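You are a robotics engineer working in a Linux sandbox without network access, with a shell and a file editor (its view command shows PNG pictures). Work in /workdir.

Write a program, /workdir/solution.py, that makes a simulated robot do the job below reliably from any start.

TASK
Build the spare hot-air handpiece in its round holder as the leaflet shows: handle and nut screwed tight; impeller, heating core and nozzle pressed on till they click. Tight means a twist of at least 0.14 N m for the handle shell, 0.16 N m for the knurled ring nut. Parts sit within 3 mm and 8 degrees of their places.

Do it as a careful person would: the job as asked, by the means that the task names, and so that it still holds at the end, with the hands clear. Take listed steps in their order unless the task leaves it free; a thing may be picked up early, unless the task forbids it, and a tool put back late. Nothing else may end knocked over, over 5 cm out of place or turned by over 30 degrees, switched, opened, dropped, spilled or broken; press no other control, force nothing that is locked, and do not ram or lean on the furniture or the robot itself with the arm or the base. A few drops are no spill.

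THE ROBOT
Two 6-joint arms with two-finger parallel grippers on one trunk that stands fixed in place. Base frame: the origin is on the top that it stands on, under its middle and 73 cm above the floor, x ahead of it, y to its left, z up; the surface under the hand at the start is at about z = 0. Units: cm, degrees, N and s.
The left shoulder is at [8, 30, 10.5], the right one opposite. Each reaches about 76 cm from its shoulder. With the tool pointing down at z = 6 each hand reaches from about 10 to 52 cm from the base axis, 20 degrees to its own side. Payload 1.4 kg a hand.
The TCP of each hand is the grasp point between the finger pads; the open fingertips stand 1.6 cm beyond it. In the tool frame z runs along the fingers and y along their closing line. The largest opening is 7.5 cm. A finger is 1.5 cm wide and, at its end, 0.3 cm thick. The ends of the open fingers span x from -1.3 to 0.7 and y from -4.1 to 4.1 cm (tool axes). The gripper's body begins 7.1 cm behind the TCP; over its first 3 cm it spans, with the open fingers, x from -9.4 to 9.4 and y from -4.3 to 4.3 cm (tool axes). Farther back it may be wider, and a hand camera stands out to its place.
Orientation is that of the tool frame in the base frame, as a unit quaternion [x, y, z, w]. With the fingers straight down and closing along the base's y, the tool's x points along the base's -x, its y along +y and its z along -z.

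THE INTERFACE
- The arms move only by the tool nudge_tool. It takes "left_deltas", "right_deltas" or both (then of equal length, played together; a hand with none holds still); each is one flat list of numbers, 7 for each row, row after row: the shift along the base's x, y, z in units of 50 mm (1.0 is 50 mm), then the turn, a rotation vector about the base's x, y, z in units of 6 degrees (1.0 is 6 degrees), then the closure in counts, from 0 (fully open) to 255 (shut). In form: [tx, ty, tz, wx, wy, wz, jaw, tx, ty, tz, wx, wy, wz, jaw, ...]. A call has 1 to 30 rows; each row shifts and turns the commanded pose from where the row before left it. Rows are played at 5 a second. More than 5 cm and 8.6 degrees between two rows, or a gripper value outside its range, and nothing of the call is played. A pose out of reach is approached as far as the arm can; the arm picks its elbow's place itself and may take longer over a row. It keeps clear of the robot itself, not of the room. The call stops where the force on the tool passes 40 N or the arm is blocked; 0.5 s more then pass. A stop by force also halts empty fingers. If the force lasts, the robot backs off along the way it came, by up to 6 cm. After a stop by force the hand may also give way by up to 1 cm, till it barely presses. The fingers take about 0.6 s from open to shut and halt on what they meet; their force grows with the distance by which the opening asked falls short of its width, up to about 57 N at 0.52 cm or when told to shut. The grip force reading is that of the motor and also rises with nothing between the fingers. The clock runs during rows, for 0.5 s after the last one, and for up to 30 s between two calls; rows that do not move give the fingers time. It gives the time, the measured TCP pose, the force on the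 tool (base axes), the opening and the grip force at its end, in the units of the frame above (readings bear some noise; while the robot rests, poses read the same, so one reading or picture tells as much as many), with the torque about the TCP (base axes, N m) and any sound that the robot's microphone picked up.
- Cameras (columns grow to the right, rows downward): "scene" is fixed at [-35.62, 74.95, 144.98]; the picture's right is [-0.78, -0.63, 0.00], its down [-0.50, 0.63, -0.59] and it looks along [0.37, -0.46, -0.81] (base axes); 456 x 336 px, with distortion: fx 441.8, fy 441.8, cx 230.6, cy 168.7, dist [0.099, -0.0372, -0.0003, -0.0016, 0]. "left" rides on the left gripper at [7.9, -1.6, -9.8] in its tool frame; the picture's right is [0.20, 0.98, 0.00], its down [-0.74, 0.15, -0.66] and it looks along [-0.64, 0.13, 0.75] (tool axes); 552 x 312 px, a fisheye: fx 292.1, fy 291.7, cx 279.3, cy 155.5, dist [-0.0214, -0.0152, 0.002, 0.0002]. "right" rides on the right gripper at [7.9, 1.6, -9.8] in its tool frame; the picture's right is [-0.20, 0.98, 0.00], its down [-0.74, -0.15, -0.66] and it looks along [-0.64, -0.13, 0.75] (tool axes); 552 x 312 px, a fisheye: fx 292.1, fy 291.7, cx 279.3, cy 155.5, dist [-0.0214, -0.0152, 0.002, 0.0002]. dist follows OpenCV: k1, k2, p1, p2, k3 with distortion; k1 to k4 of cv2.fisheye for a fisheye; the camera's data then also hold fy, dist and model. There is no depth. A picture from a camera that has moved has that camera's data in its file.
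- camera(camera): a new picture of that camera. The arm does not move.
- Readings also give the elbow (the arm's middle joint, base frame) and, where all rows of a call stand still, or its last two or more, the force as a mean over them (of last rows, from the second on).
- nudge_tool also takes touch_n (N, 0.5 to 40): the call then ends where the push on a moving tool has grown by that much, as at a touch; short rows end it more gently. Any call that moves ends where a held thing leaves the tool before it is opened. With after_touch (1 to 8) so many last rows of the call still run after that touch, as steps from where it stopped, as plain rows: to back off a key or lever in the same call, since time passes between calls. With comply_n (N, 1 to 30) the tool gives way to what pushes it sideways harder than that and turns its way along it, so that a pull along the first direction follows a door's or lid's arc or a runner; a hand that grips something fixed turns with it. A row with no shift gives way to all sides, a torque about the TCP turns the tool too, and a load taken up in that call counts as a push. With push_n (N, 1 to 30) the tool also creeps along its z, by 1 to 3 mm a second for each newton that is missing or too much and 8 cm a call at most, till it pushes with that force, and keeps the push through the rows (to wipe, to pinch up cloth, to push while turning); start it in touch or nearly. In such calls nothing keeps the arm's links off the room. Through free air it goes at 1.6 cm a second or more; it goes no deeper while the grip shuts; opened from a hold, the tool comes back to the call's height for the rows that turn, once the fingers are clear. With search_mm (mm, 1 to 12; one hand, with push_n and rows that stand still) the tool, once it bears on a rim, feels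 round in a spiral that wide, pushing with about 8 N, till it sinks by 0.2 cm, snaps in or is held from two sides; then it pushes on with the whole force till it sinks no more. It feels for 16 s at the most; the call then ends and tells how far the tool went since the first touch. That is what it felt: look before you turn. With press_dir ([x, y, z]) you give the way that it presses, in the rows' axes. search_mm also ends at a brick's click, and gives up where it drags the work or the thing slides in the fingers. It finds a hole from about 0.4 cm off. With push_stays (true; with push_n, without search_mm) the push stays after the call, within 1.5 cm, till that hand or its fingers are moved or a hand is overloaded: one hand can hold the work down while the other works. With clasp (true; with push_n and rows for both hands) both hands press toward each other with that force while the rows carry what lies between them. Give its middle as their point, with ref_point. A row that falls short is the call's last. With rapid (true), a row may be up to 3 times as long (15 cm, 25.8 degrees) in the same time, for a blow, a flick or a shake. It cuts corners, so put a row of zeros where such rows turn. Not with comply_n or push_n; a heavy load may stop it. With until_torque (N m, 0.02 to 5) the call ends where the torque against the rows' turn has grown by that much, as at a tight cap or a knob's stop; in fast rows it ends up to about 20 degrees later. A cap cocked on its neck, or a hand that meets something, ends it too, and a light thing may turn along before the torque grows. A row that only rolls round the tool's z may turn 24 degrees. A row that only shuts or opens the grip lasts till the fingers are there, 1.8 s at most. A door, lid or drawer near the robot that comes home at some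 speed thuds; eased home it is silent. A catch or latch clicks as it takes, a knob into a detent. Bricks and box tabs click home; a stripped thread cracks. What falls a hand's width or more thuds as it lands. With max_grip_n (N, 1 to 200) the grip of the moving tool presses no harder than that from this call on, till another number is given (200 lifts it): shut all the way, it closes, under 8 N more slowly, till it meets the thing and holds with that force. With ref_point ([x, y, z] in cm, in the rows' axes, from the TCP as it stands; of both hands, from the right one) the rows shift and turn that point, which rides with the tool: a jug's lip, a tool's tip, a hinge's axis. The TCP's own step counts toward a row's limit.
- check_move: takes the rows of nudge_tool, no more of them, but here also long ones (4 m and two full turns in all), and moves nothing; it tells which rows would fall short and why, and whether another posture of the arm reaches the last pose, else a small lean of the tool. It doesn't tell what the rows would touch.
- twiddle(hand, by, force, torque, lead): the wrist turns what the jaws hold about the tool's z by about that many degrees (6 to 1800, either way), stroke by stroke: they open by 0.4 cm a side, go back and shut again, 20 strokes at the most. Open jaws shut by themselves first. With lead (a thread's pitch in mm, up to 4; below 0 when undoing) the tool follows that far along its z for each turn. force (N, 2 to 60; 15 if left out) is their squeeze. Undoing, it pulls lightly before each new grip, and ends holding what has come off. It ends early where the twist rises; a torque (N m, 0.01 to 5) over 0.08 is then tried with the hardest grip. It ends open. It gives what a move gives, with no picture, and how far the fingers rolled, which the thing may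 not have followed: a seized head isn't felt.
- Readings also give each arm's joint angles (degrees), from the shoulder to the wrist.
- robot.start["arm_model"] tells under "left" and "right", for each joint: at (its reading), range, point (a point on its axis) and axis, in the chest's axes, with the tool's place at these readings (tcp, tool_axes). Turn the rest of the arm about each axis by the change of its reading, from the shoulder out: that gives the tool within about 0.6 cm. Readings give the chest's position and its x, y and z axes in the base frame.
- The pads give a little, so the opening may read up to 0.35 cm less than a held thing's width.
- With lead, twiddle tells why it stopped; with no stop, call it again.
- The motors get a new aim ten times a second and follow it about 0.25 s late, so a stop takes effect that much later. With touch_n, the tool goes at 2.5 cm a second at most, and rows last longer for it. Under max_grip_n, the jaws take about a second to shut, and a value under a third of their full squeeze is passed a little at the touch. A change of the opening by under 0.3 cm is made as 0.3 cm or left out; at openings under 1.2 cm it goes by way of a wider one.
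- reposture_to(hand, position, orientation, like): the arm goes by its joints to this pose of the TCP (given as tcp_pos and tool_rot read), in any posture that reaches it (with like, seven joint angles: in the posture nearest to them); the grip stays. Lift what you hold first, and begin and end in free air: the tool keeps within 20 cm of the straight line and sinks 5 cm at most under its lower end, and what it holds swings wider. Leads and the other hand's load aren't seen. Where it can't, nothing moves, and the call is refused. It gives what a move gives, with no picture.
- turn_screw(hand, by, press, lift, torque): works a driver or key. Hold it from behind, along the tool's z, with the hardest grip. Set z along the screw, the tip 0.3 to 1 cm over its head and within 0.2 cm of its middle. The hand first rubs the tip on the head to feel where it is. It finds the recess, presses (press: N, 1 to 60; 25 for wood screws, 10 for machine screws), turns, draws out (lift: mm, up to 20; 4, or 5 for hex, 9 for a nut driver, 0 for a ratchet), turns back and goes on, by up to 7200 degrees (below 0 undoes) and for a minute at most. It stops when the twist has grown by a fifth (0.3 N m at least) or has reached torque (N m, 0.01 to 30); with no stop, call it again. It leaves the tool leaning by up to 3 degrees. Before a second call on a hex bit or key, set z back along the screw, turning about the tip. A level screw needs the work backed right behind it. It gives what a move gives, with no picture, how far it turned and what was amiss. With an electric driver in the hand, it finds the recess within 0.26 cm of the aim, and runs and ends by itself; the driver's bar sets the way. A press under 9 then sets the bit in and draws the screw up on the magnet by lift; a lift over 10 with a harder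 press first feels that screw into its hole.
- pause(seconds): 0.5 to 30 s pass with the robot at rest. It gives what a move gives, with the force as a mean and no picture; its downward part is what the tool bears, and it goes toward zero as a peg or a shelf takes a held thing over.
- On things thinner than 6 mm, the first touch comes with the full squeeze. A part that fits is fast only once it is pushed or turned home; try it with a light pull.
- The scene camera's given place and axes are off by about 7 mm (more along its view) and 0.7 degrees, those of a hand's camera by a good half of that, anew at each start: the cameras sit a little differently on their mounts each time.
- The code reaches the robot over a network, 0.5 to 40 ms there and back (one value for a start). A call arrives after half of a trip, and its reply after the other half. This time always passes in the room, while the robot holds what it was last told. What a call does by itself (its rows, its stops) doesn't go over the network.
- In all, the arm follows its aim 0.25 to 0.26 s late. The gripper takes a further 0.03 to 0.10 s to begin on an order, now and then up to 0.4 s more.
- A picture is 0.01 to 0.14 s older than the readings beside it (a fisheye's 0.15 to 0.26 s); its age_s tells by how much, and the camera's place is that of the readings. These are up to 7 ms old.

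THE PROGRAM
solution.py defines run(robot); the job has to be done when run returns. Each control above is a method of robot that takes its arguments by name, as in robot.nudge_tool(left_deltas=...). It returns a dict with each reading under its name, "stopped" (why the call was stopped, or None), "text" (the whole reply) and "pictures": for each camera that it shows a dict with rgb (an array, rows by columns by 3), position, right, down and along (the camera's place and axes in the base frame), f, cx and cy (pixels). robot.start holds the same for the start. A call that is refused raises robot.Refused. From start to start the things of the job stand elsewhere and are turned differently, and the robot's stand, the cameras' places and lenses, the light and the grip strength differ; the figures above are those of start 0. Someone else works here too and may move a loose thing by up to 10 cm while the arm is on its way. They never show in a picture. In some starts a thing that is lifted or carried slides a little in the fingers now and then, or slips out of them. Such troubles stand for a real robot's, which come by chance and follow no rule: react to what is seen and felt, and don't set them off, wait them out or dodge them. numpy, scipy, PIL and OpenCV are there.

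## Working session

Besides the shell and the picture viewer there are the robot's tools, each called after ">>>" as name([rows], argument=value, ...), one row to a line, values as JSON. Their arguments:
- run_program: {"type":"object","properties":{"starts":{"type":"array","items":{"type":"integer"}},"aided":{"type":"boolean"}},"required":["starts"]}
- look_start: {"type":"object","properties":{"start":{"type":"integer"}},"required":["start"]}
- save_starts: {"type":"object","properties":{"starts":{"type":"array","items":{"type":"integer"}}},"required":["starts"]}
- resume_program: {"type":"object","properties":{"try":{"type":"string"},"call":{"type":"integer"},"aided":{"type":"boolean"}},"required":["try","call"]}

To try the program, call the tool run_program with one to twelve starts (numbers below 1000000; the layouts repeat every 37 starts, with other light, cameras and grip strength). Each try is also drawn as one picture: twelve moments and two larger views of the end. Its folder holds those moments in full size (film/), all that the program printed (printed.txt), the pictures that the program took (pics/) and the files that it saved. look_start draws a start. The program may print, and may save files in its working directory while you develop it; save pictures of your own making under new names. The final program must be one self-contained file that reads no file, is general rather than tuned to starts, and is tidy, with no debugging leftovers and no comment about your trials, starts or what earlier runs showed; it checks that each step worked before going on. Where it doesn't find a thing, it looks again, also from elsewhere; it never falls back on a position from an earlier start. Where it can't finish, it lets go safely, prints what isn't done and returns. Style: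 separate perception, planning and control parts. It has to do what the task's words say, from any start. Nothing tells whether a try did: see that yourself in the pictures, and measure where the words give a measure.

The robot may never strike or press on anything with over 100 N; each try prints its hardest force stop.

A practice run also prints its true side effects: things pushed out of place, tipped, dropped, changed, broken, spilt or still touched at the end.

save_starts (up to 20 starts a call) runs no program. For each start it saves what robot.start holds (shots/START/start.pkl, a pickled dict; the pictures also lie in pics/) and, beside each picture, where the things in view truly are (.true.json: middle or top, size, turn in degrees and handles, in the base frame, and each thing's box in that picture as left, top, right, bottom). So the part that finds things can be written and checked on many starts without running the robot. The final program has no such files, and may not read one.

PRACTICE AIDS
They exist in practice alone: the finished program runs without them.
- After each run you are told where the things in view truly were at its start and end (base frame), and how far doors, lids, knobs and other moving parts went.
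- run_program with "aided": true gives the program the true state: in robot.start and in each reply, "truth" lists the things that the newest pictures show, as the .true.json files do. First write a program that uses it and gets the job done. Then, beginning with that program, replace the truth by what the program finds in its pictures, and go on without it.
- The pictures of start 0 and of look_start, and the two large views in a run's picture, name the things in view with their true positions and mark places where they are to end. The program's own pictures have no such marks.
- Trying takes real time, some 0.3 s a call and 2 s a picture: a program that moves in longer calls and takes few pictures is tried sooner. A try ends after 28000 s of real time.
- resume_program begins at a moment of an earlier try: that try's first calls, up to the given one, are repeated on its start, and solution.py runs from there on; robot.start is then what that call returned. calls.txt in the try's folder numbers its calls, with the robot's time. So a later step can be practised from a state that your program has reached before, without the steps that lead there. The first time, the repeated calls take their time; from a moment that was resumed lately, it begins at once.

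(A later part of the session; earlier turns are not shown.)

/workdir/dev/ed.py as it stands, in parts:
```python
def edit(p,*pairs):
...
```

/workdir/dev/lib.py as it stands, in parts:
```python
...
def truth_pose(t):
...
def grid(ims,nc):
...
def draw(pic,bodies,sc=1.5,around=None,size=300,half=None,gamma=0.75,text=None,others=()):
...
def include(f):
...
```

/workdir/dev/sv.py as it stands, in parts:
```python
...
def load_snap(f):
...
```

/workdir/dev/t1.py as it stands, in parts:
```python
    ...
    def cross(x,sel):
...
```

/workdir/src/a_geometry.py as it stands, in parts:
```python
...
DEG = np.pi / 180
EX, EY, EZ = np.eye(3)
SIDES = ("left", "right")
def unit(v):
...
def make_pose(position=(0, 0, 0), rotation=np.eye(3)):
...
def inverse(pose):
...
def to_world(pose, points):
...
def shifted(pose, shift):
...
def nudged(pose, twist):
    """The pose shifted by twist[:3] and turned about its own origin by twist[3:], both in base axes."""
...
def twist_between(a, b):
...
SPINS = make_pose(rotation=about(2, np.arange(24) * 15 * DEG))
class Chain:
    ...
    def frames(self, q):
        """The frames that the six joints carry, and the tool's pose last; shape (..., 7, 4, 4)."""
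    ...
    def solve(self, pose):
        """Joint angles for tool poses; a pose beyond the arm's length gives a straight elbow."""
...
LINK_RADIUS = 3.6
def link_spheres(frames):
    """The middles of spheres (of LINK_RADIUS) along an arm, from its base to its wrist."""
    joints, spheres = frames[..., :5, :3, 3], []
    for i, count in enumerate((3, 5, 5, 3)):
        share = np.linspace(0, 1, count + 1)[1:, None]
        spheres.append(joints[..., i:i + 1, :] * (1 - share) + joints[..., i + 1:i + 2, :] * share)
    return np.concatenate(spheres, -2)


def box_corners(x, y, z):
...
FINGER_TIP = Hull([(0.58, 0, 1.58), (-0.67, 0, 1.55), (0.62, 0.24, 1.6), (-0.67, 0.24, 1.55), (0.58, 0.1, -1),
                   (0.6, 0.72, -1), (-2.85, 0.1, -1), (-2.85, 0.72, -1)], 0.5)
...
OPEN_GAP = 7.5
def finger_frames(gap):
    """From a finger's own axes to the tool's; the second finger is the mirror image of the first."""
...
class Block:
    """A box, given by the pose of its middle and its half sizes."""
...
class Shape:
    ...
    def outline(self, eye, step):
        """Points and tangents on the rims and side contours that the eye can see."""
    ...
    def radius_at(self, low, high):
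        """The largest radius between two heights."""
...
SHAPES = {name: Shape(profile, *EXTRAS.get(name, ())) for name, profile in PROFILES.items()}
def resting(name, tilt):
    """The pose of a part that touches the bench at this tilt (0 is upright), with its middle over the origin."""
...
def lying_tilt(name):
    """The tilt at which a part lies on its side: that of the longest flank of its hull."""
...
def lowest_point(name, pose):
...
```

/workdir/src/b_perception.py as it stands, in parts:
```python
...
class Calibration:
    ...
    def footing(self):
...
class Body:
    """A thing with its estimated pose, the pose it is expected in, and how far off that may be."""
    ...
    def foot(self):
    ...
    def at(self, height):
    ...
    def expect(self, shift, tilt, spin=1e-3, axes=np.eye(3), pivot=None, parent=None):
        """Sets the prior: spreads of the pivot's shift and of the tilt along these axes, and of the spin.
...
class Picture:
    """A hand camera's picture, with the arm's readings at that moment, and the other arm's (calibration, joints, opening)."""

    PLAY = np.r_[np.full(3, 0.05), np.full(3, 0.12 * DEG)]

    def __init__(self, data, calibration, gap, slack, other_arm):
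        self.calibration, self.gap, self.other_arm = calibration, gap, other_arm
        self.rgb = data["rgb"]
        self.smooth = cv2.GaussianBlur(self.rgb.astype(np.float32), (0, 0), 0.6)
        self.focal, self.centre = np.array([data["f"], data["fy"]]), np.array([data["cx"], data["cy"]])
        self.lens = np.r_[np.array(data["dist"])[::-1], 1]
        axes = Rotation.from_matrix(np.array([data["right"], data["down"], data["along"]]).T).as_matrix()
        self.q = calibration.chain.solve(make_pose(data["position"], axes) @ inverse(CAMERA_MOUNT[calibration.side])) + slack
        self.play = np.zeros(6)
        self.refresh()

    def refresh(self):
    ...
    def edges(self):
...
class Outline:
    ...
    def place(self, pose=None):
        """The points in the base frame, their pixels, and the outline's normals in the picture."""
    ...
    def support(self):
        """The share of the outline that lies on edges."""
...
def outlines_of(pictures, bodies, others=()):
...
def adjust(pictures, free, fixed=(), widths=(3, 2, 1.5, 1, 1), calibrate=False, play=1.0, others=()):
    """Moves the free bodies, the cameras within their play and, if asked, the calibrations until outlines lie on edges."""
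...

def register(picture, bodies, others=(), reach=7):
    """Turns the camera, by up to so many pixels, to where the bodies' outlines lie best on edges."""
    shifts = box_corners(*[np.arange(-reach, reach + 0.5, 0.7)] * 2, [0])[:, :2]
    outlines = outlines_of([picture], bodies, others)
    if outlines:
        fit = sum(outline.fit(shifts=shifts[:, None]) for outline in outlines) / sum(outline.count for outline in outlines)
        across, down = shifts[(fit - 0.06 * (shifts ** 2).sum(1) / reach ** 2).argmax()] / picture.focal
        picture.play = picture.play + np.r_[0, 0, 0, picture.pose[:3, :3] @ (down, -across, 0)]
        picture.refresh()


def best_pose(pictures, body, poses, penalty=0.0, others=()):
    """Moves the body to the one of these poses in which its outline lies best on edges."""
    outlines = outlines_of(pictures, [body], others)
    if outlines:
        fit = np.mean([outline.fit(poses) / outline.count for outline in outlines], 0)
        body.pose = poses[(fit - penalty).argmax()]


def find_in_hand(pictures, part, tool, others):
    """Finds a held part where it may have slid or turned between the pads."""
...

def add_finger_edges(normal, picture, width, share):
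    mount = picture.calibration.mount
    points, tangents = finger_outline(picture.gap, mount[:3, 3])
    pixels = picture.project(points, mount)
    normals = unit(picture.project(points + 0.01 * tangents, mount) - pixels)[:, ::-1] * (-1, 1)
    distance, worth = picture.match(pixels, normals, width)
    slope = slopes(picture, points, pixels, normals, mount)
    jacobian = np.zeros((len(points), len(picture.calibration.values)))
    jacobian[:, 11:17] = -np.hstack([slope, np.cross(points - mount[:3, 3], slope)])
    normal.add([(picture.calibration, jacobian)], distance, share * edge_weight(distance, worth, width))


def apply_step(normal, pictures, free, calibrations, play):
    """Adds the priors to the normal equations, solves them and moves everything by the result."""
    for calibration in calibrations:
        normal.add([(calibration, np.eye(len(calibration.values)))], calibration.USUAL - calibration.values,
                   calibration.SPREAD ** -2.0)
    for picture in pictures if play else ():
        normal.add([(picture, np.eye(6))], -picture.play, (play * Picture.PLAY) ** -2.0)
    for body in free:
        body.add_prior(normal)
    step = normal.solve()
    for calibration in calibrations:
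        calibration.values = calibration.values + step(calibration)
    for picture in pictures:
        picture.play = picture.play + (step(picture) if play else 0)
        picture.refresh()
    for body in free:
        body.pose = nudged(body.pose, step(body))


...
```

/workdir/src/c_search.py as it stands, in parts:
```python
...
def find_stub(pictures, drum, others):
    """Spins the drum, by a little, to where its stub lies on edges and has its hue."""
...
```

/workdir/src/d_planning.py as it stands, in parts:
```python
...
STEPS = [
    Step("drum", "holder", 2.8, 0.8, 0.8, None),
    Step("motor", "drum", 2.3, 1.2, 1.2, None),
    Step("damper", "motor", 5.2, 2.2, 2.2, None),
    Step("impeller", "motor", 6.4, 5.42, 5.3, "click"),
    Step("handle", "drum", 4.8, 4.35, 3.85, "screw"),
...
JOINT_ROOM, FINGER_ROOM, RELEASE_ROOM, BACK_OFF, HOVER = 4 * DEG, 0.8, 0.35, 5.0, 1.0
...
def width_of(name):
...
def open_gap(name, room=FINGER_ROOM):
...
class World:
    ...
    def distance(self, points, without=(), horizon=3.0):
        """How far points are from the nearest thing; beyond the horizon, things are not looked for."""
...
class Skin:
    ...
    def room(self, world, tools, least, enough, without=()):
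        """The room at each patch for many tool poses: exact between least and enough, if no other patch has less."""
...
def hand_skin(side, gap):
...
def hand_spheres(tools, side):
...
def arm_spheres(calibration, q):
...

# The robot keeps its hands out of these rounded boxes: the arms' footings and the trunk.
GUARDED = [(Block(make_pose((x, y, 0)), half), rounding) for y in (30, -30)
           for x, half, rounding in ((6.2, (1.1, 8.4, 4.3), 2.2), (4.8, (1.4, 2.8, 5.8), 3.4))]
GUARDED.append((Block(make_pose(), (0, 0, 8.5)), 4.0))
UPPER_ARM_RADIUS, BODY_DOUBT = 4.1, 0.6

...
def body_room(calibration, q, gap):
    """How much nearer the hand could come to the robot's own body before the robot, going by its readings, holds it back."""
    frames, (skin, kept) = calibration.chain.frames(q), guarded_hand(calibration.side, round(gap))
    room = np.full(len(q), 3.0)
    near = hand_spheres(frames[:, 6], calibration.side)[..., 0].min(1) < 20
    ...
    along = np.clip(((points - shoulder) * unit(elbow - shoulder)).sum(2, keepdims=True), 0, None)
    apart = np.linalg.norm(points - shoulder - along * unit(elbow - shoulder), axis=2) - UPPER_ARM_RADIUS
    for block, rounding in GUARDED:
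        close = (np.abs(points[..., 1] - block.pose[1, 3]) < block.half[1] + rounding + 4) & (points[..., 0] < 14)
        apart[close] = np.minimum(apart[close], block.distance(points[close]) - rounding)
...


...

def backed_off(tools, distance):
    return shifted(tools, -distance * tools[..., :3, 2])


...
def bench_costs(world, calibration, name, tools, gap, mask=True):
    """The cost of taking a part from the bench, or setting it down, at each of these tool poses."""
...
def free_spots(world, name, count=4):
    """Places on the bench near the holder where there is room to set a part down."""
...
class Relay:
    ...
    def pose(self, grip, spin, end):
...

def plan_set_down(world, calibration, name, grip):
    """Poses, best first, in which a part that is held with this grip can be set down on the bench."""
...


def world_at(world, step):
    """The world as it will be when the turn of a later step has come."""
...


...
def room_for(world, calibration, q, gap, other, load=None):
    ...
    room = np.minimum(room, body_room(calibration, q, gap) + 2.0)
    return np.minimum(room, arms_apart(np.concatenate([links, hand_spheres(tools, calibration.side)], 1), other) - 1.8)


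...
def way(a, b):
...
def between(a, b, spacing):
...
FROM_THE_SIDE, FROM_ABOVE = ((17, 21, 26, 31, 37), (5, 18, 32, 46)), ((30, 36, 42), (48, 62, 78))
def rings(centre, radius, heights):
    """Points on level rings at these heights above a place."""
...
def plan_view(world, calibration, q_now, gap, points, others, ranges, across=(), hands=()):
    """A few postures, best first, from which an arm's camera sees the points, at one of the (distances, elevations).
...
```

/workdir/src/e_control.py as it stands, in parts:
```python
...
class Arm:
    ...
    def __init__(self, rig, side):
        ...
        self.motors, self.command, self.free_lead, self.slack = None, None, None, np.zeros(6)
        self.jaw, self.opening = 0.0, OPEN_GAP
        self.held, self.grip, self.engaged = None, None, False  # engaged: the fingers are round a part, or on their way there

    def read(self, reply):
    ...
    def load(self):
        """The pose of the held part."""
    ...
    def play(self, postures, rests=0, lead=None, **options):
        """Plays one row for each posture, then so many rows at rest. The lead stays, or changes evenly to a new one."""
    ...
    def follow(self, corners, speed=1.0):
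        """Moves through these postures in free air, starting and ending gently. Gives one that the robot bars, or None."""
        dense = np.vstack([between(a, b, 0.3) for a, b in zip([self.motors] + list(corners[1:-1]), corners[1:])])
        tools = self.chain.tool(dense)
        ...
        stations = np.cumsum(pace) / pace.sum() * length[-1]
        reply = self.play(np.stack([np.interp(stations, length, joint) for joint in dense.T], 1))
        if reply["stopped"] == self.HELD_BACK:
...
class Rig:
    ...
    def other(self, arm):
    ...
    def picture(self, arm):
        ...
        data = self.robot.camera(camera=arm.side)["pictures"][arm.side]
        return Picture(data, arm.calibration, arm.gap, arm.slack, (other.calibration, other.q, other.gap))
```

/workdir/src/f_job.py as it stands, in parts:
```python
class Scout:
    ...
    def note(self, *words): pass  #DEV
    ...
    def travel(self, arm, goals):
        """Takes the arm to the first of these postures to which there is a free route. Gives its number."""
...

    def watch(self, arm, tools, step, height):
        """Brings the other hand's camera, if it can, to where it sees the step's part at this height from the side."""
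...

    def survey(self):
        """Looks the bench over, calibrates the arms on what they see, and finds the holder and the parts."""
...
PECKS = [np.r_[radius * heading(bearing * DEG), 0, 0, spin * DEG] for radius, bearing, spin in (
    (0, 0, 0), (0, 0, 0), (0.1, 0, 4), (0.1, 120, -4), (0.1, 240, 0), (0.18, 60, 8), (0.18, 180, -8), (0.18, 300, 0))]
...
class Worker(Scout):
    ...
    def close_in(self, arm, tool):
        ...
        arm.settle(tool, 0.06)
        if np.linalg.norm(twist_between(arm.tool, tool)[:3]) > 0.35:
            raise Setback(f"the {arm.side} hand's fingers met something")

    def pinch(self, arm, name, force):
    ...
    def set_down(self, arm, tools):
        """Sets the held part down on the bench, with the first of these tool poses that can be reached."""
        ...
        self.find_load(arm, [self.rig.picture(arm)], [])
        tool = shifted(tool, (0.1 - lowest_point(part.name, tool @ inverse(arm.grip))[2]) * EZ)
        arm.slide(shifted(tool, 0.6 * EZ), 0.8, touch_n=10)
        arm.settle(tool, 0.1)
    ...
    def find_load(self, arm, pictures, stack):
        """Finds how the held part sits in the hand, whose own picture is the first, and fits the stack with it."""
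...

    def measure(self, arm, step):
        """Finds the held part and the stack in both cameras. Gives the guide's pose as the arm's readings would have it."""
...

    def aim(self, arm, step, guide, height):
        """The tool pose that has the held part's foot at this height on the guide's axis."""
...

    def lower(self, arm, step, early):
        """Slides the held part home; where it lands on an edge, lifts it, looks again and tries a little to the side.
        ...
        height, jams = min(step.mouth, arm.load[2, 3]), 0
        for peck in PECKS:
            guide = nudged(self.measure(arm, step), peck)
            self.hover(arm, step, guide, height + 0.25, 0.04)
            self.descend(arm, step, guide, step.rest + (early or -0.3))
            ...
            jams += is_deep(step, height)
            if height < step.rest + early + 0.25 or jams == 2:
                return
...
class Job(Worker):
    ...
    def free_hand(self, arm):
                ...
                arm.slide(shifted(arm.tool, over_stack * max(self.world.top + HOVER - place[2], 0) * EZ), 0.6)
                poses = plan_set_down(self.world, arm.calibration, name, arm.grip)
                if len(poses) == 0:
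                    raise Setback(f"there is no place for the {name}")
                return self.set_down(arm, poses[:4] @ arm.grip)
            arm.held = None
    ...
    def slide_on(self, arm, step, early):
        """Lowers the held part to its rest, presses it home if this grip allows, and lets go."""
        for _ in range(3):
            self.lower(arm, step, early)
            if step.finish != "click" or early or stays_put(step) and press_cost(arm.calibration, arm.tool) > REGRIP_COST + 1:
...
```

```bash
cd /workdir && cp -r src /tmp/src_035 && cat dev/ed.py && sed -n 1,100p src/a_geometry.py | grep -n "def " && sed -n 196,262p src/a_geometry.py && grep -n "link_spheres\|crowding_cost\|links\[" src/*.py
```

```text
def edit(p,*pairs):
    p='/workdir/src/'+p; s=open(p).read()
    for a,b in pairs:
        if isinstance(a,tuple):
            i=s.index(a[0]); j=s.index(a[1],i); s=s[:i]+b+s[j:]
        else:
            assert s.count(a)==1,(p,a,s.count(a)); s=s.replace(a,b)
    open(p,'w').write(s)
26:def unit(v):
30:def wrap(angle):
34:def heading(angle):
38:def azimuth(v):
42:def turn(rotvec):
46:def rotvec_of(matrix):
50:def about(axis, angle):
61:def make_pose(position=(0, 0, 0), rotation=np.eye(3)):
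68:def inverse(pose):
73:def to_world(pose, points):
77:def to_local(pose, points):
81:def shifted(pose, shift):
85:def nudged(pose, twist):
90:def twist_between(a, b):
94:def swing(a, b):
    return np.array(list(itertools.product(x, y, z)), float)


class Hull:
    """A convex piece of the hand: its faces hide things, points on its skin are checked for collisions."""

    def __init__(self, corners, spacing):
        self.corners = np.array(corners, float)
        hull = ConvexHull(self.corners)
        self.planes = np.unique(hull.equations.round(5), axis=0)
        skin = []
        for triangle in self.corners[hull.simplices]:
            n = int(np.ceil(np.linalg.norm(triangle - np.roll(triangle, 1, 0), axis=1).max() / (spacing / 2)))
            weights = np.array([(i, j, n - i - j) for i in range(n + 1) for j in range(n + 1 - i)]) / n
            skin.extend(weights @ triangle)
        kept = self.corners
        for point in skin:
            if np.linalg.norm(kept - point, axis=1).min() > spacing * 0.8:
                kept = np.vstack([kept, point])
        self.skin = kept

    def hides(self, eye, points, margin):
        """Whether the straight lines from the eye, or each from its eye, to the points pass through the hull, grown by margin."""
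        at_eye = eye @ self.planes[:, :3].T + self.planes[:, 3] - margin
        rate = (points - eye) @ self.planes[:, :3].T
        cross = -at_eye / np.where(np.abs(rate) < 1e-9, 1e-9, rate)
        return np.where(rate < 0, cross, 0).max(1) < np.minimum(np.where(rate >= 0, cross, 1).min(1), 1)


# A finger in tool axes, with y counted outward from its pad.
FINGER_TIP = Hull([(0.58, 0, 1.58), (-0.67, 0, 1.55), (0.62, 0.24, 1.6), (-0.67, 0.24, 1.55), (0.58, 0.1, -1),
                   (0.6, 0.72, -1), (-2.85, 0.1, -1), (-2.85, 0.72, -1)], 0.5)
FINGER_ROOT = Hull([(0.58, 0.1, -1), (0.6, 0.72, -1), (-2.85, 0.1, -1), (-2.85, 0.72, -1), (0.7, 2.25, -4.9),
                    (-6.3, 2.25, -4.9), (0.7, 2.5, -7.2), (0.6, 0.3, -7.2), (-8.6, 0.3, -7.2), (-8.6, 2.5, -7.2)], 1.3)
FINGER_EDGES = {"outer": [((0.66, 0.21, 1.6), (0.6, 0.715, -1.0)), ((0.6, 0.715, -1.0), (0.68, 2.23, -4.9))],
                "far": [((-0.67, -0.025, 1.51), (-5.17, 0.19, -3.7)), ((0.54, -0.03, 1.55), (-0.67, -0.025, 1.51))],
                "near": [((0.54, -0.03, 1.55), (0.515, 0.3, -5.3))]}
HAND_BODY = Hull(box_corners((-9.4, 0.9), (-4.6, 4.6), (-6.6, -10)), 2.0)
HAND_WRIST = Hull([(3.1 * np.cos(a) - 4.4, 3.1 * np.sin(a), z) for a in np.arange(8) * np.pi / 4 for z in (-9, -20)], 2.5)
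CAMERA_HEAD = {side: Hull(box_corners((6.6, 9.8), (y - 1.9, y + 1.9), (-8.6, -12.6)), 1.8)
               for side, y in zip(SIDES, (-1.6, 1.6))}
CAMERA_STALK = Hull(box_corners((-2, 8), (-1, 1), (-10.6, -12.6)), 2.0)
CAMERA_MOUNT = {side: make_pose((7.865, -1.643 * s, -9.813), Rotation.from_matrix(
    [[0.203 * s, -0.7387, -0.6428], [0.9792, 0.1528 * s, 0.1336 * s], [-0.0005 * s, -0.6565, 0.7543]]).as_matrix())
    for side, s in zip(SIDES, (1, -1))}
OPEN_GAP = 7.5


def finger_frames(gap):
    """From a finger's own axes to the tool's; the second finger is the mirror image of the first."""
    return [make_pose((0, s * gap / 2, 0), np.diag([1, s, 1])) for s in (1, -1)]


class Block:
    """A box, given by the pose of its middle and its half sizes."""

    def __init__(self, pose, half):
        self.pose, self.half = pose, np.array(half, float)
        self.bounds = pose[:3, 3] + np.outer((-1, 1), np.abs(pose[:3, :3]) @ self.half)

    def distance(self, points):
        beyond = np.abs(to_local(self.pose, points)) - self.half
        return np.linalg.norm(np.maximum(beyond, 0), axis=-1) + np.minimum(beyond.max(-1), 0)


class Shape:
    """A solid of revolution about z, from a profile of (radius, height) corners.
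src/a_geometry.py:140:            position = position + rotation @ self.links[i]
src/a_geometry.py:163:        wrist = pose[..., :3, 3] - rotation @ self.links[5] - self.base
src/a_geometry.py:168:        x = np.hypot(wrist[..., 0], wrist[..., 1]) - self.links[0, 0] - self.links[3, 2] * np.sin(pitch)
src/a_geometry.py:169:        z = wrist[..., 2] - self.links[0, 2] - self.links[3, 2] * np.cos(pitch)
src/a_geometry.py:170:        upper, fore = np.linalg.norm(self.links[1:3], axis=1)
src/a_geometry.py:171:        lean_upper, lean_fore = np.arctan2(self.links[1:3, 0], self.links[1:3, 2])
src/a_geometry.py:186:def link_spheres(frames):
src/b_perception.py:162:        links = np.vstack([link_spheres(frames), link_spheres(self.calibration.frames(self.q))]) - self.eye
src/d_planning.py:124:    return np.concatenate([link_spheres(frames), hand_spheres(frames[..., 6, :, :], calibration.side)], -2)
src/d_planning.py:182:def crowding_cost(world, side, tools, gap, without):
src/d_planning.py:246:            crowding[left] = np.maximum(crowding[left], crowding_cost(world, calibration.side, tools[left], gap, without))
src/d_planning.py:492:    tools, links = frames[:, 6], link_spheres(frames)
src/d_planning.py:494:    room = np.minimum(room, world.distance(links[:, 5:], horizon=7).min(1) - LINK_RADIUS + 1)
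```

```bash
cd /workdir && cat > /tmp/e.py <<'E'
exec(open('dev/ed.py').read())
edit('a_geometry.py',
 ('''along an arm, from its base to its wrist."""''','''along an arm, from its base to its wrist and the motor in front of that."""'''),
 ('''    return np.concatenate(spheres, -2)
''','''    return np.concatenate(spheres + [to_world(frames[..., 4, :, :], np.outer((3.6, 7.2), EX))], -2)
'''))
edit('b_perception.py',
 ('''    """A hand camera's picture, with the arm's readings at that moment, and the other arm's (calibration, joints, opening)."""''',
  '''    """A hand camera's picture, with the arm's readings at that moment, and the other arm's (calibration, joints, opening).

    Its play is the twist by which the camera is off from where the calibration has it; bias is the play to be expected.
    """'''),
 ('def __init__(self, data, calibration, gap, slack, other_arm):','def __init__(self, data, calibration, gap, slack, bias, other_arm):'),
 ('''        self.play = np.zeros(6)
''','''        self.play = self.bias = bias
'''),
 ('-picture.play, (play','picture.bias - picture.play, (play'),
 (('def register(','def best_pose('),'''def register(picture, bodies, others=(), reach=0.9):
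    """Shifts the camera across its view, by up to the reach, to where the bodies' outlines lie best on edges."""
    outlines = outlines_of([picture], bodies, others)
    if outlines:
        shifts = box_corners(*[np.linspace(-reach, reach, 31)] * 2, [0])
        scales = [picture.focal / np.linalg.norm(outline.place()[0] - picture.eye, axis=1, keepdims=True) for outline in outlines]
        fit = sum(outline.fit(shifts=-shifts[:, None, :2] * scale) for outline, scale in zip(outlines, scales))
        worth = fit / sum(outline.count for outline in outlines) - 0.1 * (shifts ** 2).sum(1)
        picture.play = picture.play + np.r_[picture.pose[:3, :3] @ shifts[worth.argmax()], 0, 0, 0]
        picture.refresh()


'''),
 ('''def add_finger_edges(''','''def find_along(sight, own, picture, part, others):
    """Moves a held part, and with it the camera of its own hand, along a line of sight to where a picture shows it."""
    start = part.foot
    best_pose([picture], part, shifted(part.pose, np.arange(-1.2, 1.21, 0.04)[:, None] * sight), others=others)
    own.play = own.bias = own.play + np.r_[part.foot - start, 0, 0, 0]
    own.refresh()


def add_finger_edges('''))
edit('d_planning.py',
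 ('''# The robot keeps its hands out of these rounded boxes: the arms' footings and the trunk.
''','''# The robot keeps its hands out of these rounded boxes: the arms' footings, the trunk, and the other arm where it rises.
'''),
 ('''UPPER_ARM_RADIUS, BODY_DOUBT''','''OTHER_ARM = {side: (Block(make_pose((5.5, y, 0)), (0.7, 0.7, 26)), 5.0) for side, y in zip(SIDES, (-30, 30))}
UPPER_ARM_RADIUS, BODY_DOUBT'''),
 ('for block, rounding in GUARDED:','for block, rounding in GUARDED + [OTHER_ARM[calibration.side]]:'),
 ('(points[..., 0] < 14)','(points[..., 0] < 15)'),
 (('def crowding_cost(','def backed_off('),'''def link_room(world, frames):
    """The room round the links that stand clear of the robot's footing."""
    return world.distance(link_spheres(frames)[:, 5:], horizon=LINK_RADIUS + 3.6).min(1) - LINK_RADIUS


def crowding_cost(world, calibration, tools, gap, without):
    """What it costs to have the hand at these poses: infinite where the arm is in touch with something, nothing in the open."""
    skin = hand_skin(calibration.side, round(gap, 1))
    ratio = (skin.room(world, tools, skin.needs, 3 * skin.needs, without) / skin.needs).min(1)
    free = ratio >= 1
    if free.any():
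        ratio[free] = np.minimum(ratio[free], link_room(world, calibration.frames(calibration.solve(tools[free]))) / 1.2)
    return np.where(ratio >= 1, 0.6 * (3 - ratio) ** 2, np.inf)


'''),
 ('crowding_cost(world, calibration.side, tools[left]','crowding_cost(world, calibration, tools[left]'),
 ('world.distance(links[:, 5:], horizon=7).min(1) - LINK_RADIUS + 1)','link_room(world, frames) + 0.5)'),
 ('''    tools, links = frames[:, 6], link_spheres(frames)
''','''    tools = frames[:, 6]
'''),
 ('np.concatenate([links, hand_spheres(tools, calibration.side)], 1)','np.concatenate([link_spheres(frames), hand_spheres(tools, calibration.side)], 1)'),
 (('def plan_set_down(','def world_at('),'''def lowest_fingertip(tools, gap):
    return to_world(tools, np.vstack([to_world(frame, FINGER_TIP.corners) for frame in finger_frames(gap)]))[..., 2].min(-1)


def plan_set_down(world, calibration, name, grip):
    """Tool poses, best first, with which a part that is held with this grip can be set down on the bench, or just above it."""
    tilts, gap = np.r_[0, 15 * DEG, 30 * DEG, lying_tilt(name)], open_gap(name)
    rests = np.array([SPINS[::2, None] @ resting(name, tilt) @ SPINS for tilt in tilts])
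    tools = make_pose(np.reshape(free_spots(world, name, 6), (-1, 1, 1, 1, 3))) @ rests @ grip
    lifts = np.maximum(0.2 - lowest_fingertip(tools, gap), 0)
    tools = shifted(tools, lifts[..., None] * EZ)
    costs = bench_costs(world, calibration, name, tools, gap) + np.array([0, 8, 16, 5])[:, None, None] + 10 * lifts
    return tools[np.isfinite(costs)][np.argsort(costs[np.isfinite(costs)])]


'''))
edit('e_control.py',
 ('''        self.jaw, self.opening = 0.0, OPEN_GAP
''','''        self.jaw, self.opening, self.bias = 0.0, OPEN_GAP, np.zeros(6)  # bias: how far the calibration is off hereabouts
'''),
 ('''        dense = np.vstack([between(a, b, 0.3)''','''        self.bias = np.zeros(6)
        dense = np.vstack([between(a, b, 0.3)'''),
 ('arm.gap, arm.slack, (other','arm.gap, arm.slack, arm.bias, (other'))
edit('f_job.py',
 (('    def watch(','    def survey('),'''    def watch(self, arm, tools, step, height, across=None):
        """Brings the other hand's camera, if it can, to where it sees the step's part at this height from the side.

        It looks square to a direction: unless one is given, to that in which the part can slide between the fingers.
        """
        watcher, shape = self.rig.other(arm), SHAPES[step.name]
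        spheres = np.vstack([arm_spheres(arm.calibration, arm.calibration.solve(tool)) for tool in tools])
        points = rings(self.world.built["holder"].at(height), width_of(step.name) / 2, np.r_[-1.2, np.linspace(0, min(shape.height, 5), 3)])
        postures = plan_view(self.world, watcher.calibration, watcher.q, watcher.gap, points, spheres, FROM_THE_SIDE,
                             [np.cross(EZ, tools[0][:3, 1]) if across is None else across], [(tools[0], arm.gap, arm.side)])
        with contextlib.suppress(NoWay):
            self.travel(watcher, postures)

'''),
 ('''        tool = shifted(tool, (0.1 - lowest_point(part.name, tool @ inverse(arm.grip))[2]) * EZ)
''','''        lowest = min(lowest_point(part.name, tool @ inverse(arm.grip))[2], lowest_fingertip(tool, open_gap(part.name)))
        tool = shifted(tool, (0.1 - lowest) * EZ)
'''),
 (('    def measure(','    def aim('),'''    def measure(self, arm, step, twice=False):
        """Finds the held part and the stack in both cameras. Gives the guide's pose as the arm's readings would have it.

        If told to, the watching camera then goes round to a second side, to see how far off the part is along its first view.
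        """
        watcher, part = self.rig.other(arm), arm.held
        pictures = [self.rig.picture(arm), self.rig.picture(watcher)]
        holder, *stack = self.world.built.values()
        part.pose = arm.load
        for picture in pictures:
            register(picture, [holder] + stack, [part])
        self.find_load(arm, pictures, stack)
        if twice:
            sight, low = unit(part.middle - pictures[1].eye), self.aim(arm, step, self.world.built[step.guide].pose, step.rest)
            self.watch(arm, [arm.tool, low, backed_off(low, BACK_OFF)], step, part.foot[2], sight)
            pictures.append(self.rig.picture(watcher))
            register(pictures[2], [holder] + stack, [part])
            find_along(sight, pictures[0], pictures[2], part, stack)
            self.find_load(arm, pictures, stack)
            arm.bias = pictures[0].play
        self.note("measure", step.name, pictures, part, self.world.built[step.guide])  #DEV
        return arm.tool @ inverse(pictures[0].tool) @ self.world.built[step.guide].pose

'''),
 ('def lower(self, arm, step, early):','def lower(self, arm, step, early, tries):'),
 ('''        for peck in PECKS:
            guide = nudged(self.measure(arm, step), peck)
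''','''        for number, peck in enumerate(PECKS, tries):
            guide = nudged(self.measure(arm, step, twice=number % 3 == 1), peck)
'''),
 ('if height < step.rest + early + 0.25 or jams == 2:','if height < step.rest + early + np.clip((step.mouth - step.rest - early) / 2, 0.25, 0.4) or jams == 2:'),
 ('''        for _ in range(3):
            self.lower(arm, step, early)''','''        for tries in range(3):
            self.lower(arm, step, early, tries)'''),
 ('''                poses = plan_set_down(self.world, arm.calibration, name, arm.grip)
                if len(poses) == 0:''','''                tools = plan_set_down(self.world, arm.calibration, name, arm.grip)
                if len(tools) == 0:'''),
 ('self.set_down(arm, poses[:4] @ arm.grip)','self.set_down(arm, tools[:4])'),
 ('''        if np.linalg.norm(twist_between(arm.tool, tool)[:3]) > 0.35:
''','''        if np.linalg.norm(twist_between(arm.tool, tool)[:3]) > 0.35:
            self.note("MET", twist_between(arm.tool, tool), way(arm.lead, arm.free_lead), arm.push, arm.force)  #DEV
'''))
E
python /tmp/e.py && sed -i 's/d\[.q.\],d\[.play.\]; p.refresh()/d["q"],d["play"]; p.bias=np.zeros(6); p.refresh()/; s/d\[.slack.\],(cal\[o\]/d["slack"],np.zeros(6),(cal[o]/' dev/sv.py && grep -n "bias\|zeros(6)" dev/sv.py; grep -n "def settled" -A16 src/a_geometry.py; grep -n "def lowest_point" -A6 src/a_geometry.py
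```

```text
7:        pics.append(Picture(p,cal[d['side']],d['gap'],d["slack"],np.zeros(6),(cal[o],*d['other'])))
36:        p.smooth=cv2.GaussianBlur(p.rgb.astype(np.float32),(0,0),0.6); p.focal,p.centre,p.lens,p.q,p.play=d['focal'],d['centre'],d['lens'],d["q"],d["play"]; p.bias=np.zeros(6); p.refresh(); pics.append(p)
429:def settled(name, pose):
430-    """The pose that a part tips into when it is let go just above the bench."""
431-    tilt = angle_between(pose[:3, 2], EZ)
432-    tilt = 0 if tilt < 45 * DEG else np.pi if tilt > 150 * DEG else lying_tilt(name)
433-    pivot, axis = lowest_point(name, pose), np.sin(tilt) * heading(azimuth(pose[:3, 2])) + np.cos(tilt) * EZ
434-    pose = make_pose(pivot, swing(pose[:3, 2], axis)) @ make_pose(-pivot) @ pose
435-    return shifted(pose, -lowest_point(name, pose)[2] * EZ)
436-
437-
438-LEAFLET_HALF, LEAFLET_LEAN, TRAY_HALF = np.array([4.0, 21, 14.85]), 27 * DEG, np.array([4.0, 5, 0.9])
423:def lowest_point(name, pose):
424-    profile, downhill = SHAPES[name].profile, unit(-pose[2, :3] * (1, 1, 0))
425-    points = to_world(pose, profile[:, :1] * downhill + profile[:, 1:] * EZ)
426-    return points[points[:, 2].argmin()]
427-
428-
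429-def settled(name, pose):
```

```bash
cd /workdir && export OMP_NUM_THREADS=1 OPENBLAS_NUM_THREADS=1; cat > /tmp/e.py <<'E'
exec(open('dev/ed.py').read())
edit('d_planning.py',
 ('''    tilts, gap = np.r_[0, 15 * DEG, 30 * DEG, lying_tilt(name)], open_gap(name)
''','''    lean = min(0.6 * np.arctan(2 * SHAPES[name].radius_at(0, 0.3) / SHAPES[name].height), 30 * DEG)
    tilts, gap = np.r_[0, lean / 2, lean, lying_tilt(name)], open_gap(name)
'''))
E
python /tmp/e.py; cat > dev/t20.py <<'E'
exec(open('/workdir/dev/lib.py').read()); include('sv.py')
def old_register(picture, bodies, others=(), reach=7):
    shifts = box_corners(*[np.arange(-reach, reach + 0.5, 0.7)] * 2, [0])[:, :2]
    outlines = outlines_of([picture], bodies, others)
    if outlines:
        fit = sum(outline.fit(shifts=shifts[:, None]) for outline in outlines) / sum(outline.count for outline in outlines)
        across, down = shifts[(fit - 0.06 * (shifts ** 2).sum(1) / reach ** 2).argmax()] / picture.focal
        picture.play = picture.play + np.r_[0, 0, 0, picture.pose[:3, :3] @ (down, -across, 0)]
        picture.refresh()
def run(f,reg):
    st,cal,pics,W=load_snap(f); n=st['body'][0]; own=pics[0]; grip=st['arms'][own.calibration.side][4]
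    for p in pics: p.play=np.zeros(6); p.refresh()
    holder,*stack=W.built.values(); part=Body(n,own.tool@inverse(grip))
    for p in pics: reg(p,[holder]+stack,[part])
    part.pose=own.tool@inverse(grip); find_in_hand(pics,part,own.tool,stack)
    if n=='drum': find_stub(pics,part,stack)
    part.expect([0.15, 0.03, 0.15], [0.7 * DEG, 3 * DEG, 0.7 * DEG], 2 * DEG if n == "drum" else 1e-3, own.tool[:3, :3], own.tool[:3, 3], own)
    adjust(pics,[part]+stack,[holder,*W.loose.values()],(2,1.5,1,1),play=2)
    g=W.built[[s for s in STEPS if s.name==n][0].guide]; T=st['truth']
    if g.name=='holder': return None
    tp,tg=truth_pose(T[n]),truth_pose(T['drum'])
    e=(part.middle-to_world(tp,part.shape.height/2*EZ)[0])-(g.foot-tg[:3,3])*(1,1,0)
    return e*10,[np.mean([o.support() for o in outlines_of([p],[holder]+stack,[part])] or [-1]) for p in pics]
if __name__=='__main__':
    R=[]
    for f in sorted(glob.glob('runs/035_start*/s*_meas*.pkl'))[int(sys.argv[1])::2]:
        a,b=run(f,old_register),run(f,register)
        if a is None: continue
        R.append([np.linalg.norm(a[0][:2]),np.linalg.norm(b[0][:2])])
        if np.linalg.norm(a[0]-b[0])>0.8: print(f[9:],a[0].round(1),np.round(a[1],2),'->',b[0].round(1),np.round(b[1],2),flush=True)
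    print(np.percentile(R,[50,80,95,100],axis=0))
E
(timeout 570 python dev/t20.py 0 > /tmp/o0 2>&1 & timeout 570 python dev/t20.py 1 > /tmp/o1 2>&1; wait); cat /tmp/o0 /tmp/o1
```

```text
start11/s0653_meas_barrel.pkl [1.2 1.9 0.3] [0.29 0.64] -> [ 0.9  1.7 -0.5] [0.37 0.66]
start16/s1228_meas_core.pkl [ 3.1  4.3 -0. ] [0.3  0.69] -> [1.  0.3 1.2] [0.38 0.68]
start16/s1257_meas_core.pkl [ 3.2  4.3 -0. ] [0.17 0.68] -> [ 1.1 -0.4  1.2] [0.35 0.67]
start16/s1297_meas_core.pkl [ 2.6  3.7 -0.1] [0.24 0.7 ] -> [ 0.7 -0.7  1.1] [0.38 0.69]
start16/s1331_meas_core.pkl [2.4 3.1 0. ] [0.17 0.7 ] -> [ 0.7 -0.3  0.8] [0.27 0.69]
start2/s0486_meas_core.pkl [-0.1 -0.8  0.4] [0.51 0.66] -> [0.5 0.6 0.2] [0.63 0.68]
start7/s0602_meas_mica.pkl [-1.9 -2.3 -0.1] [0.6  0.76] -> [-4.9 -3.9 -0.4] [0.55 0.76]
start8/s0135_meas_motor.pkl [-1.8 -0.4  2.7] [0.56 0.5 ] -> [-0.8 -0.5  1.9] [0.56 0.49]
start9/s0543_meas_mica.pkl [-0.5  0.2  0.8] [0.64 0.57] -> [-0.5  0.   4.1] [0.48 0.57]
[[0.8  0.81]
 [1.44 1.38]
 [4.57 4.39]
 [5.97 6.25]]
start11/s0773_meas_nut.pkl [ 6.1  9.9 -2.2] [0.7  0.57] -> [ 2.6  4.  -1.7] [0.71 0.59]
start16/s0776_meas_trim.pkl [1.1 0.3 0. ] [0.52 0.66] -> [ 1.1 -0.   0.9] [0.52 0.65]
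start16/s0942_meas_core.pkl [4.2 3.7 3.8] [-1.    0.69] -> [4.1 3.6 0.5] [-1.   0.7]
start16/s1217_meas_core.pkl [ 2.1  3.5 -0.2] [0.26 0.71] -> [ 0.2 -0.4  0.3] [0.37 0.7 ]
start16/s1239_meas_core.pkl [ 2.6  5.4 -1.5] [0.29 0.71] -> [ 0.4  0.3 -0.4] [0.38 0.7 ]
start16/s1275_meas_core.pkl [ 2.4  4.  -0.7] [0.15 0.71] -> [ 0.9  0.7 -0. ] [0.32 0.69]
start16/s1311_meas_core.pkl [ 2.7  4.  -0.3] [0.15 0.7 ] -> [1.  0.  0.5] [0.34 0.69]
start16/s1349_meas_core.pkl [ 2.5  3.7 -0.1] [0.23 0.69] -> [ 0.3 -1.2  0.8] [0.4  0.69]
start3/s0414_meas_sleeve.pkl [0.3 0.5 1.4] [0.52 0.54] -> [0.2 0.6 2.2] [0.49 0.54]
start7/s0545_meas_mica.pkl [ 0.6 -0.6  0.6] [0.58 0.74] -> [-1.  -2.   0.1] [0.53 0.74]
start7/s0613_meas_mica.pkl [-0.9 -2.2 -0.7] [0.57 0.77] -> [ 0.9 -0.4  0.1] [0.65 0.77]
[[ 0.86  0.83]
 [ 1.68  1.48]
 [ 4.8   4.31]
 [11.64  7.2 ]]
```

```bash
cd /workdir && export OMP_NUM_THREADS=1 OPENBLAS_NUM_THREADS=1; cat > /tmp/t.py <<'E'
exec(open('/workdir/dev/lib.py').read()); include('sv.py')
ims=[]
for f in ('9/s0543_meas_mica','7/s0602_meas_mica','11/s0773_meas_nut'):
    st,cal,pics,W=load_snap('runs/035_start%s.pkl'%f); n=st['body'][0]; own=pics[0]; grip=st['arms'][own.calibration.side][4]
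    holder,*stack=W.built.values()
    for p in pics: p.play=np.zeros(6); p.refresh()
    part=Body(n,own.tool@inverse(grip))
    for p in pics:
        ims.append(draw(p,[part,holder]+stack,around=part.foot,half=6,size=350))
        register(p,[holder]+stack,[part]); print(f,p.play[:3],sum(o.count for o in outlines_of([p],[holder]+stack,[part])))
        ims.append(draw(p,[part,holder]+stack,around=part.foot,half=6,size=350))
cv2.imwrite('/tmp/a.png',grid(ims,4))
E
python /tmp/t.py
```

```text
9/s0543_meas_mica [-0.15  0.17  0.52] 42
9/s0543_meas_mica [0.08 0.2  0.14] 160
7/s0602_meas_mica [-0.09 -0.08 -0.  ] 140
7/s0602_meas_mica [-0.16 -0.06 -0.01] 313
11/s0773_meas_nut [-0.11  0.08 -0.1 ] 113
11/s0773_meas_nut [0.48 1.02 0.39] 234
```

View /tmp/a.png

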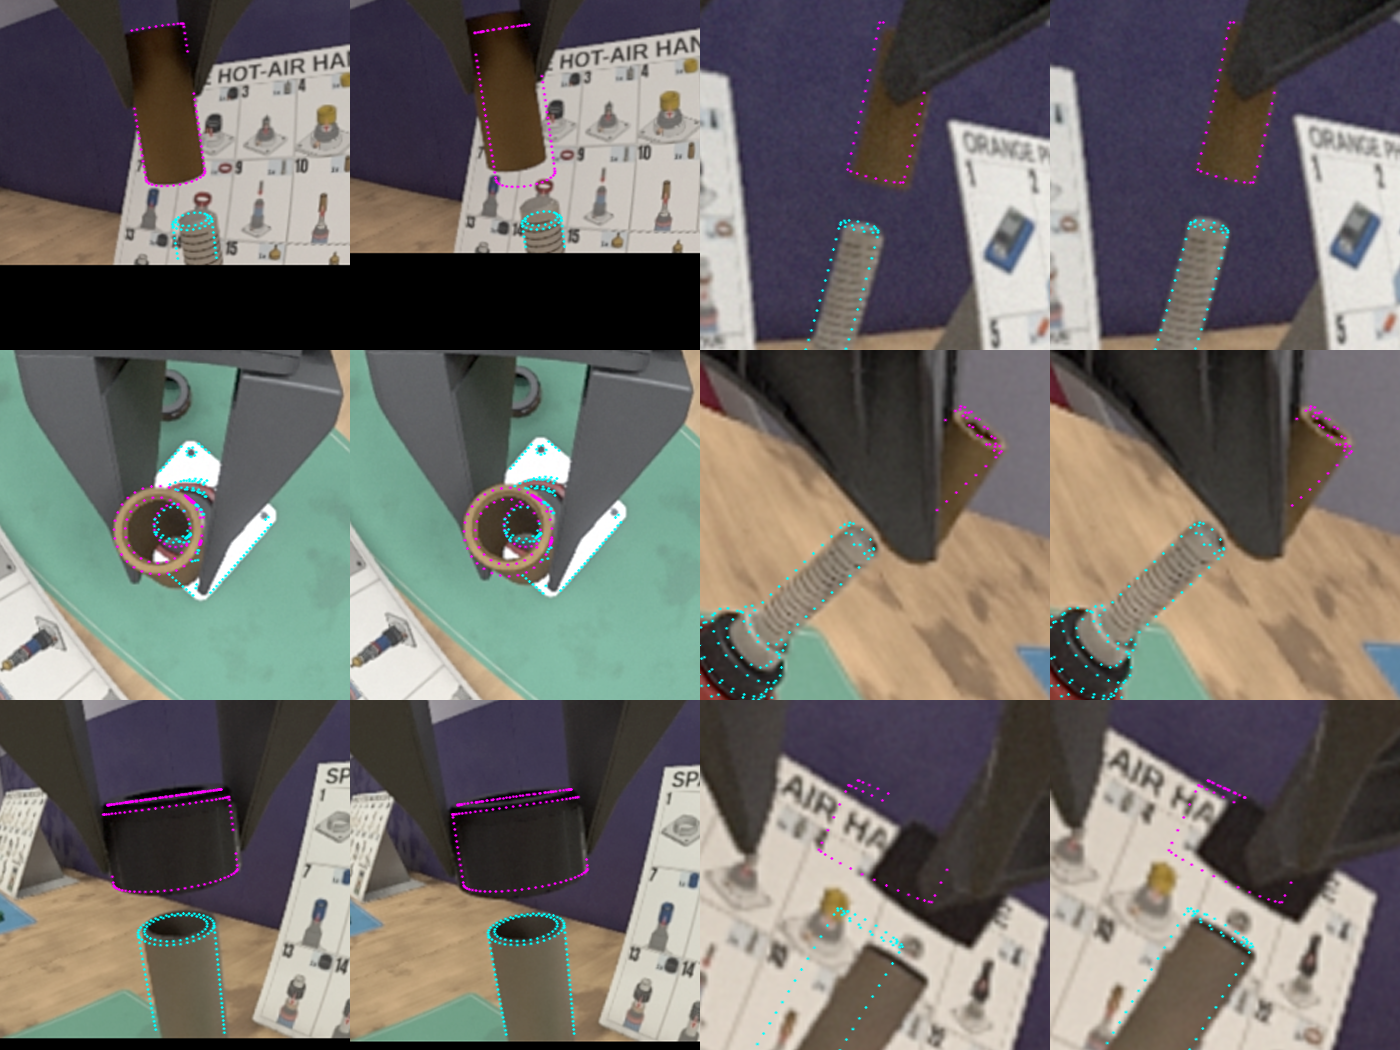

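```bash
cd /workdir && export OMP_NUM_THREADS=1 OPENBLAS_NUM_THREADS=1; grep -n "^7[6-9][0-9] \|call 7[6-9]" runs/035_start11/log.txt | cut -c1-200; sed -n 768,775p runs/035_start11/calls.txt; cat > /tmp/t.py <<'E'
exec(open('/workdir/dev/lib.py').read()); include('sv.py')
import json
for f in sorted(glob.glob('runs/035_start11/s07[7-9]*nut.pkl')):
    st,cal,pics,W=load_snap(f); print(f[-20:],[(p.calibration.side,(p.q/DEG).round(2),(p.play*np.r_[[10]*3,[1/DEG]*3]).round(1)) for p in pics[1:]])
for f in sorted(glob.glob('runs/035_start11/pics/77[23]*.json')): d=json.load(open(f)); print(f,d.get('age_s'),d['position'])
E
python /tmp/t.py
```

```text
159:768 t=910 w=739 gripped 4.25 4.28 [-0.6 -0.1 -0.9  0.1  0.4  0.1]
160:773 t=917 w=743 slid [-1.3 -0.1  1.9 -0.3  6.7  0.3]
161:773 t=917 w=743 measure nut z 24.98 tilt 5.2/2 err [ 5.6 -6.6 -1.8] | rel [-5.  -5.1] sup [0.53 0.71 0.28 0.25] play [0.2 1.1]
162:788 t=927 w=749 slid [ 2.7  0.1 -5.2  0.1 -4.2 -0.1]
163:788 t=927 w=749 measure nut z 24.09 tilt 4.5/7 err [  2.3 -11.4   0.3] | rel [2.9 4.2] sup [0.5  0.69 0.56 0.66] play [0.1 0.8]
768 909.9 s nudge_tool
769 911.2 s nudge_tool
770 914.2 s nudge_tool
771 917.2 s nudge_tool
772 917.3 s camera
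773 917.3 s camera
774 918.5 s nudge_tool
775 919.2 s nudge_tool
1/s0773_meas_nut.pkl [('left', array([-42.8 , -46.28,  23.87, -29.07,  -3.45,  21.62]), array([ 2.5,  2.1,  1. ,  0.1, -0.6,  1. ]))]
1/s0788_meas_nut.pkl [('left', array([-43.06, -46.34,  23.96, -29.03,  -2.81,  21.65]), array([-0.2, -1.5,  1.2, -0.6, -0.2, -0.4]))]
```

```bash
cd /workdir && export OMP_NUM_THREADS=1 OPENBLAS_NUM_THREADS=1; cat > /tmp/t.py <<'E'
exec(open('/workdir/dev/lib.py').read()); include('sv.py')
R=[]
for d in glob.glob('runs/035_start*'):
    last=None
    for f in sorted(glob.glob(d+'/s*_meas*.pkl')):
        st=pickle.load(open(f,'rb')); p=st['pics'][1]; n=st['body'][0]
        if last and last[0]==n and last[2]==0: R.append(np.r_[np.abs(p['q']-last[1]['q'])/DEG,np.linalg.norm((p['play']-last[1]['play'])[3:])/DEG])
        last=(n,p,0 if not last or last[0]!=n else 1)
print(np.percentile(R,[50,75,90,97,100],axis=0))
E
python /tmp/t.py
```

```text
[[0.05 0.02 0.03 0.03 0.04 0.02 0.24]
 [0.11 0.03 0.05 0.07 0.08 0.03 0.36]
 [0.15 0.06 0.08 0.11 0.1  0.05 0.48]
 [0.22 0.15 0.17 0.21 0.14 0.11 0.62]
 [0.33 0.22 0.3  0.48 0.64 0.21 1.62]]
```

```bash
cd /workdir && export OMP_NUM_THREADS=1 OPENBLAS_NUM_THREADS=1; cat > /tmp/e.py <<'E'
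exec(open('dev/ed.py').read())
edit('b_perception.py',
 ('worth = fit / sum(outline.count for outline in outlines) - 0.1 * (shifts ** 2).sum(1)','worth = fit / (sum(outline.count for outline in outlines) + 40) - 0.12 * (shifts ** 2).sum(1)'))
edit('e_control.py',
 ('for joint in dense.T], 1))','for joint in dense.T], 1), rests=2)'))
E
python /tmp/e.py; (timeout 570 python dev/t20.py 0 > /tmp/o0 2>&1 & timeout 570 python dev/t20.py 1 > /tmp/o1 2>&1; wait); cat /tmp/o0 /tmp/o1 | grep -v start16
```

```text
start11/s0653_meas_barrel.pkl [1.2 1.9 0.3] [0.29 0.64] -> [-0.2  0.4  1.1] [0.49 0.62]
start2/s0486_meas_core.pkl [-0.1 -0.8  0.4] [0.51 0.66] -> [0.5 0.6 0.2] [0.63 0.68]
start7/s0602_meas_mica.pkl [-1.9 -2.3 -0.1] [0.6  0.76] -> [-4.9 -3.9 -0.4] [0.55 0.76]
start8/s0135_meas_motor.pkl [-1.8 -0.4  2.7] [0.56 0.5 ] -> [-0.8 -0.5  1.9] [0.56 0.49]
[[0.8  0.8 ]
 [1.44 1.35]
 [4.57 4.39]
 [5.97 6.25]]
start11/s0773_meas_nut.pkl [ 6.1  9.9 -2.2] [0.7  0.57] -> [ 2.5  3.9 -1.6] [0.71 0.58]
start3/s0414_meas_sleeve.pkl [0.3 0.5 1.4] [0.52 0.54] -> [0.2 0.6 2.2] [0.49 0.54]
start7/s0545_meas_mica.pkl [ 0.6 -0.6  0.6] [0.58 0.74] -> [-1.  -2.   0.1] [0.53 0.74]
start7/s0613_meas_mica.pkl [-0.9 -2.2 -0.7] [0.57 0.77] -> [ 0.9 -0.4  0.1] [0.65 0.77]
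[[ 0.86  0.82]
 [ 1.68  1.48]
 [ 4.8   4.31]
 [11.64  7.2 ]]
```

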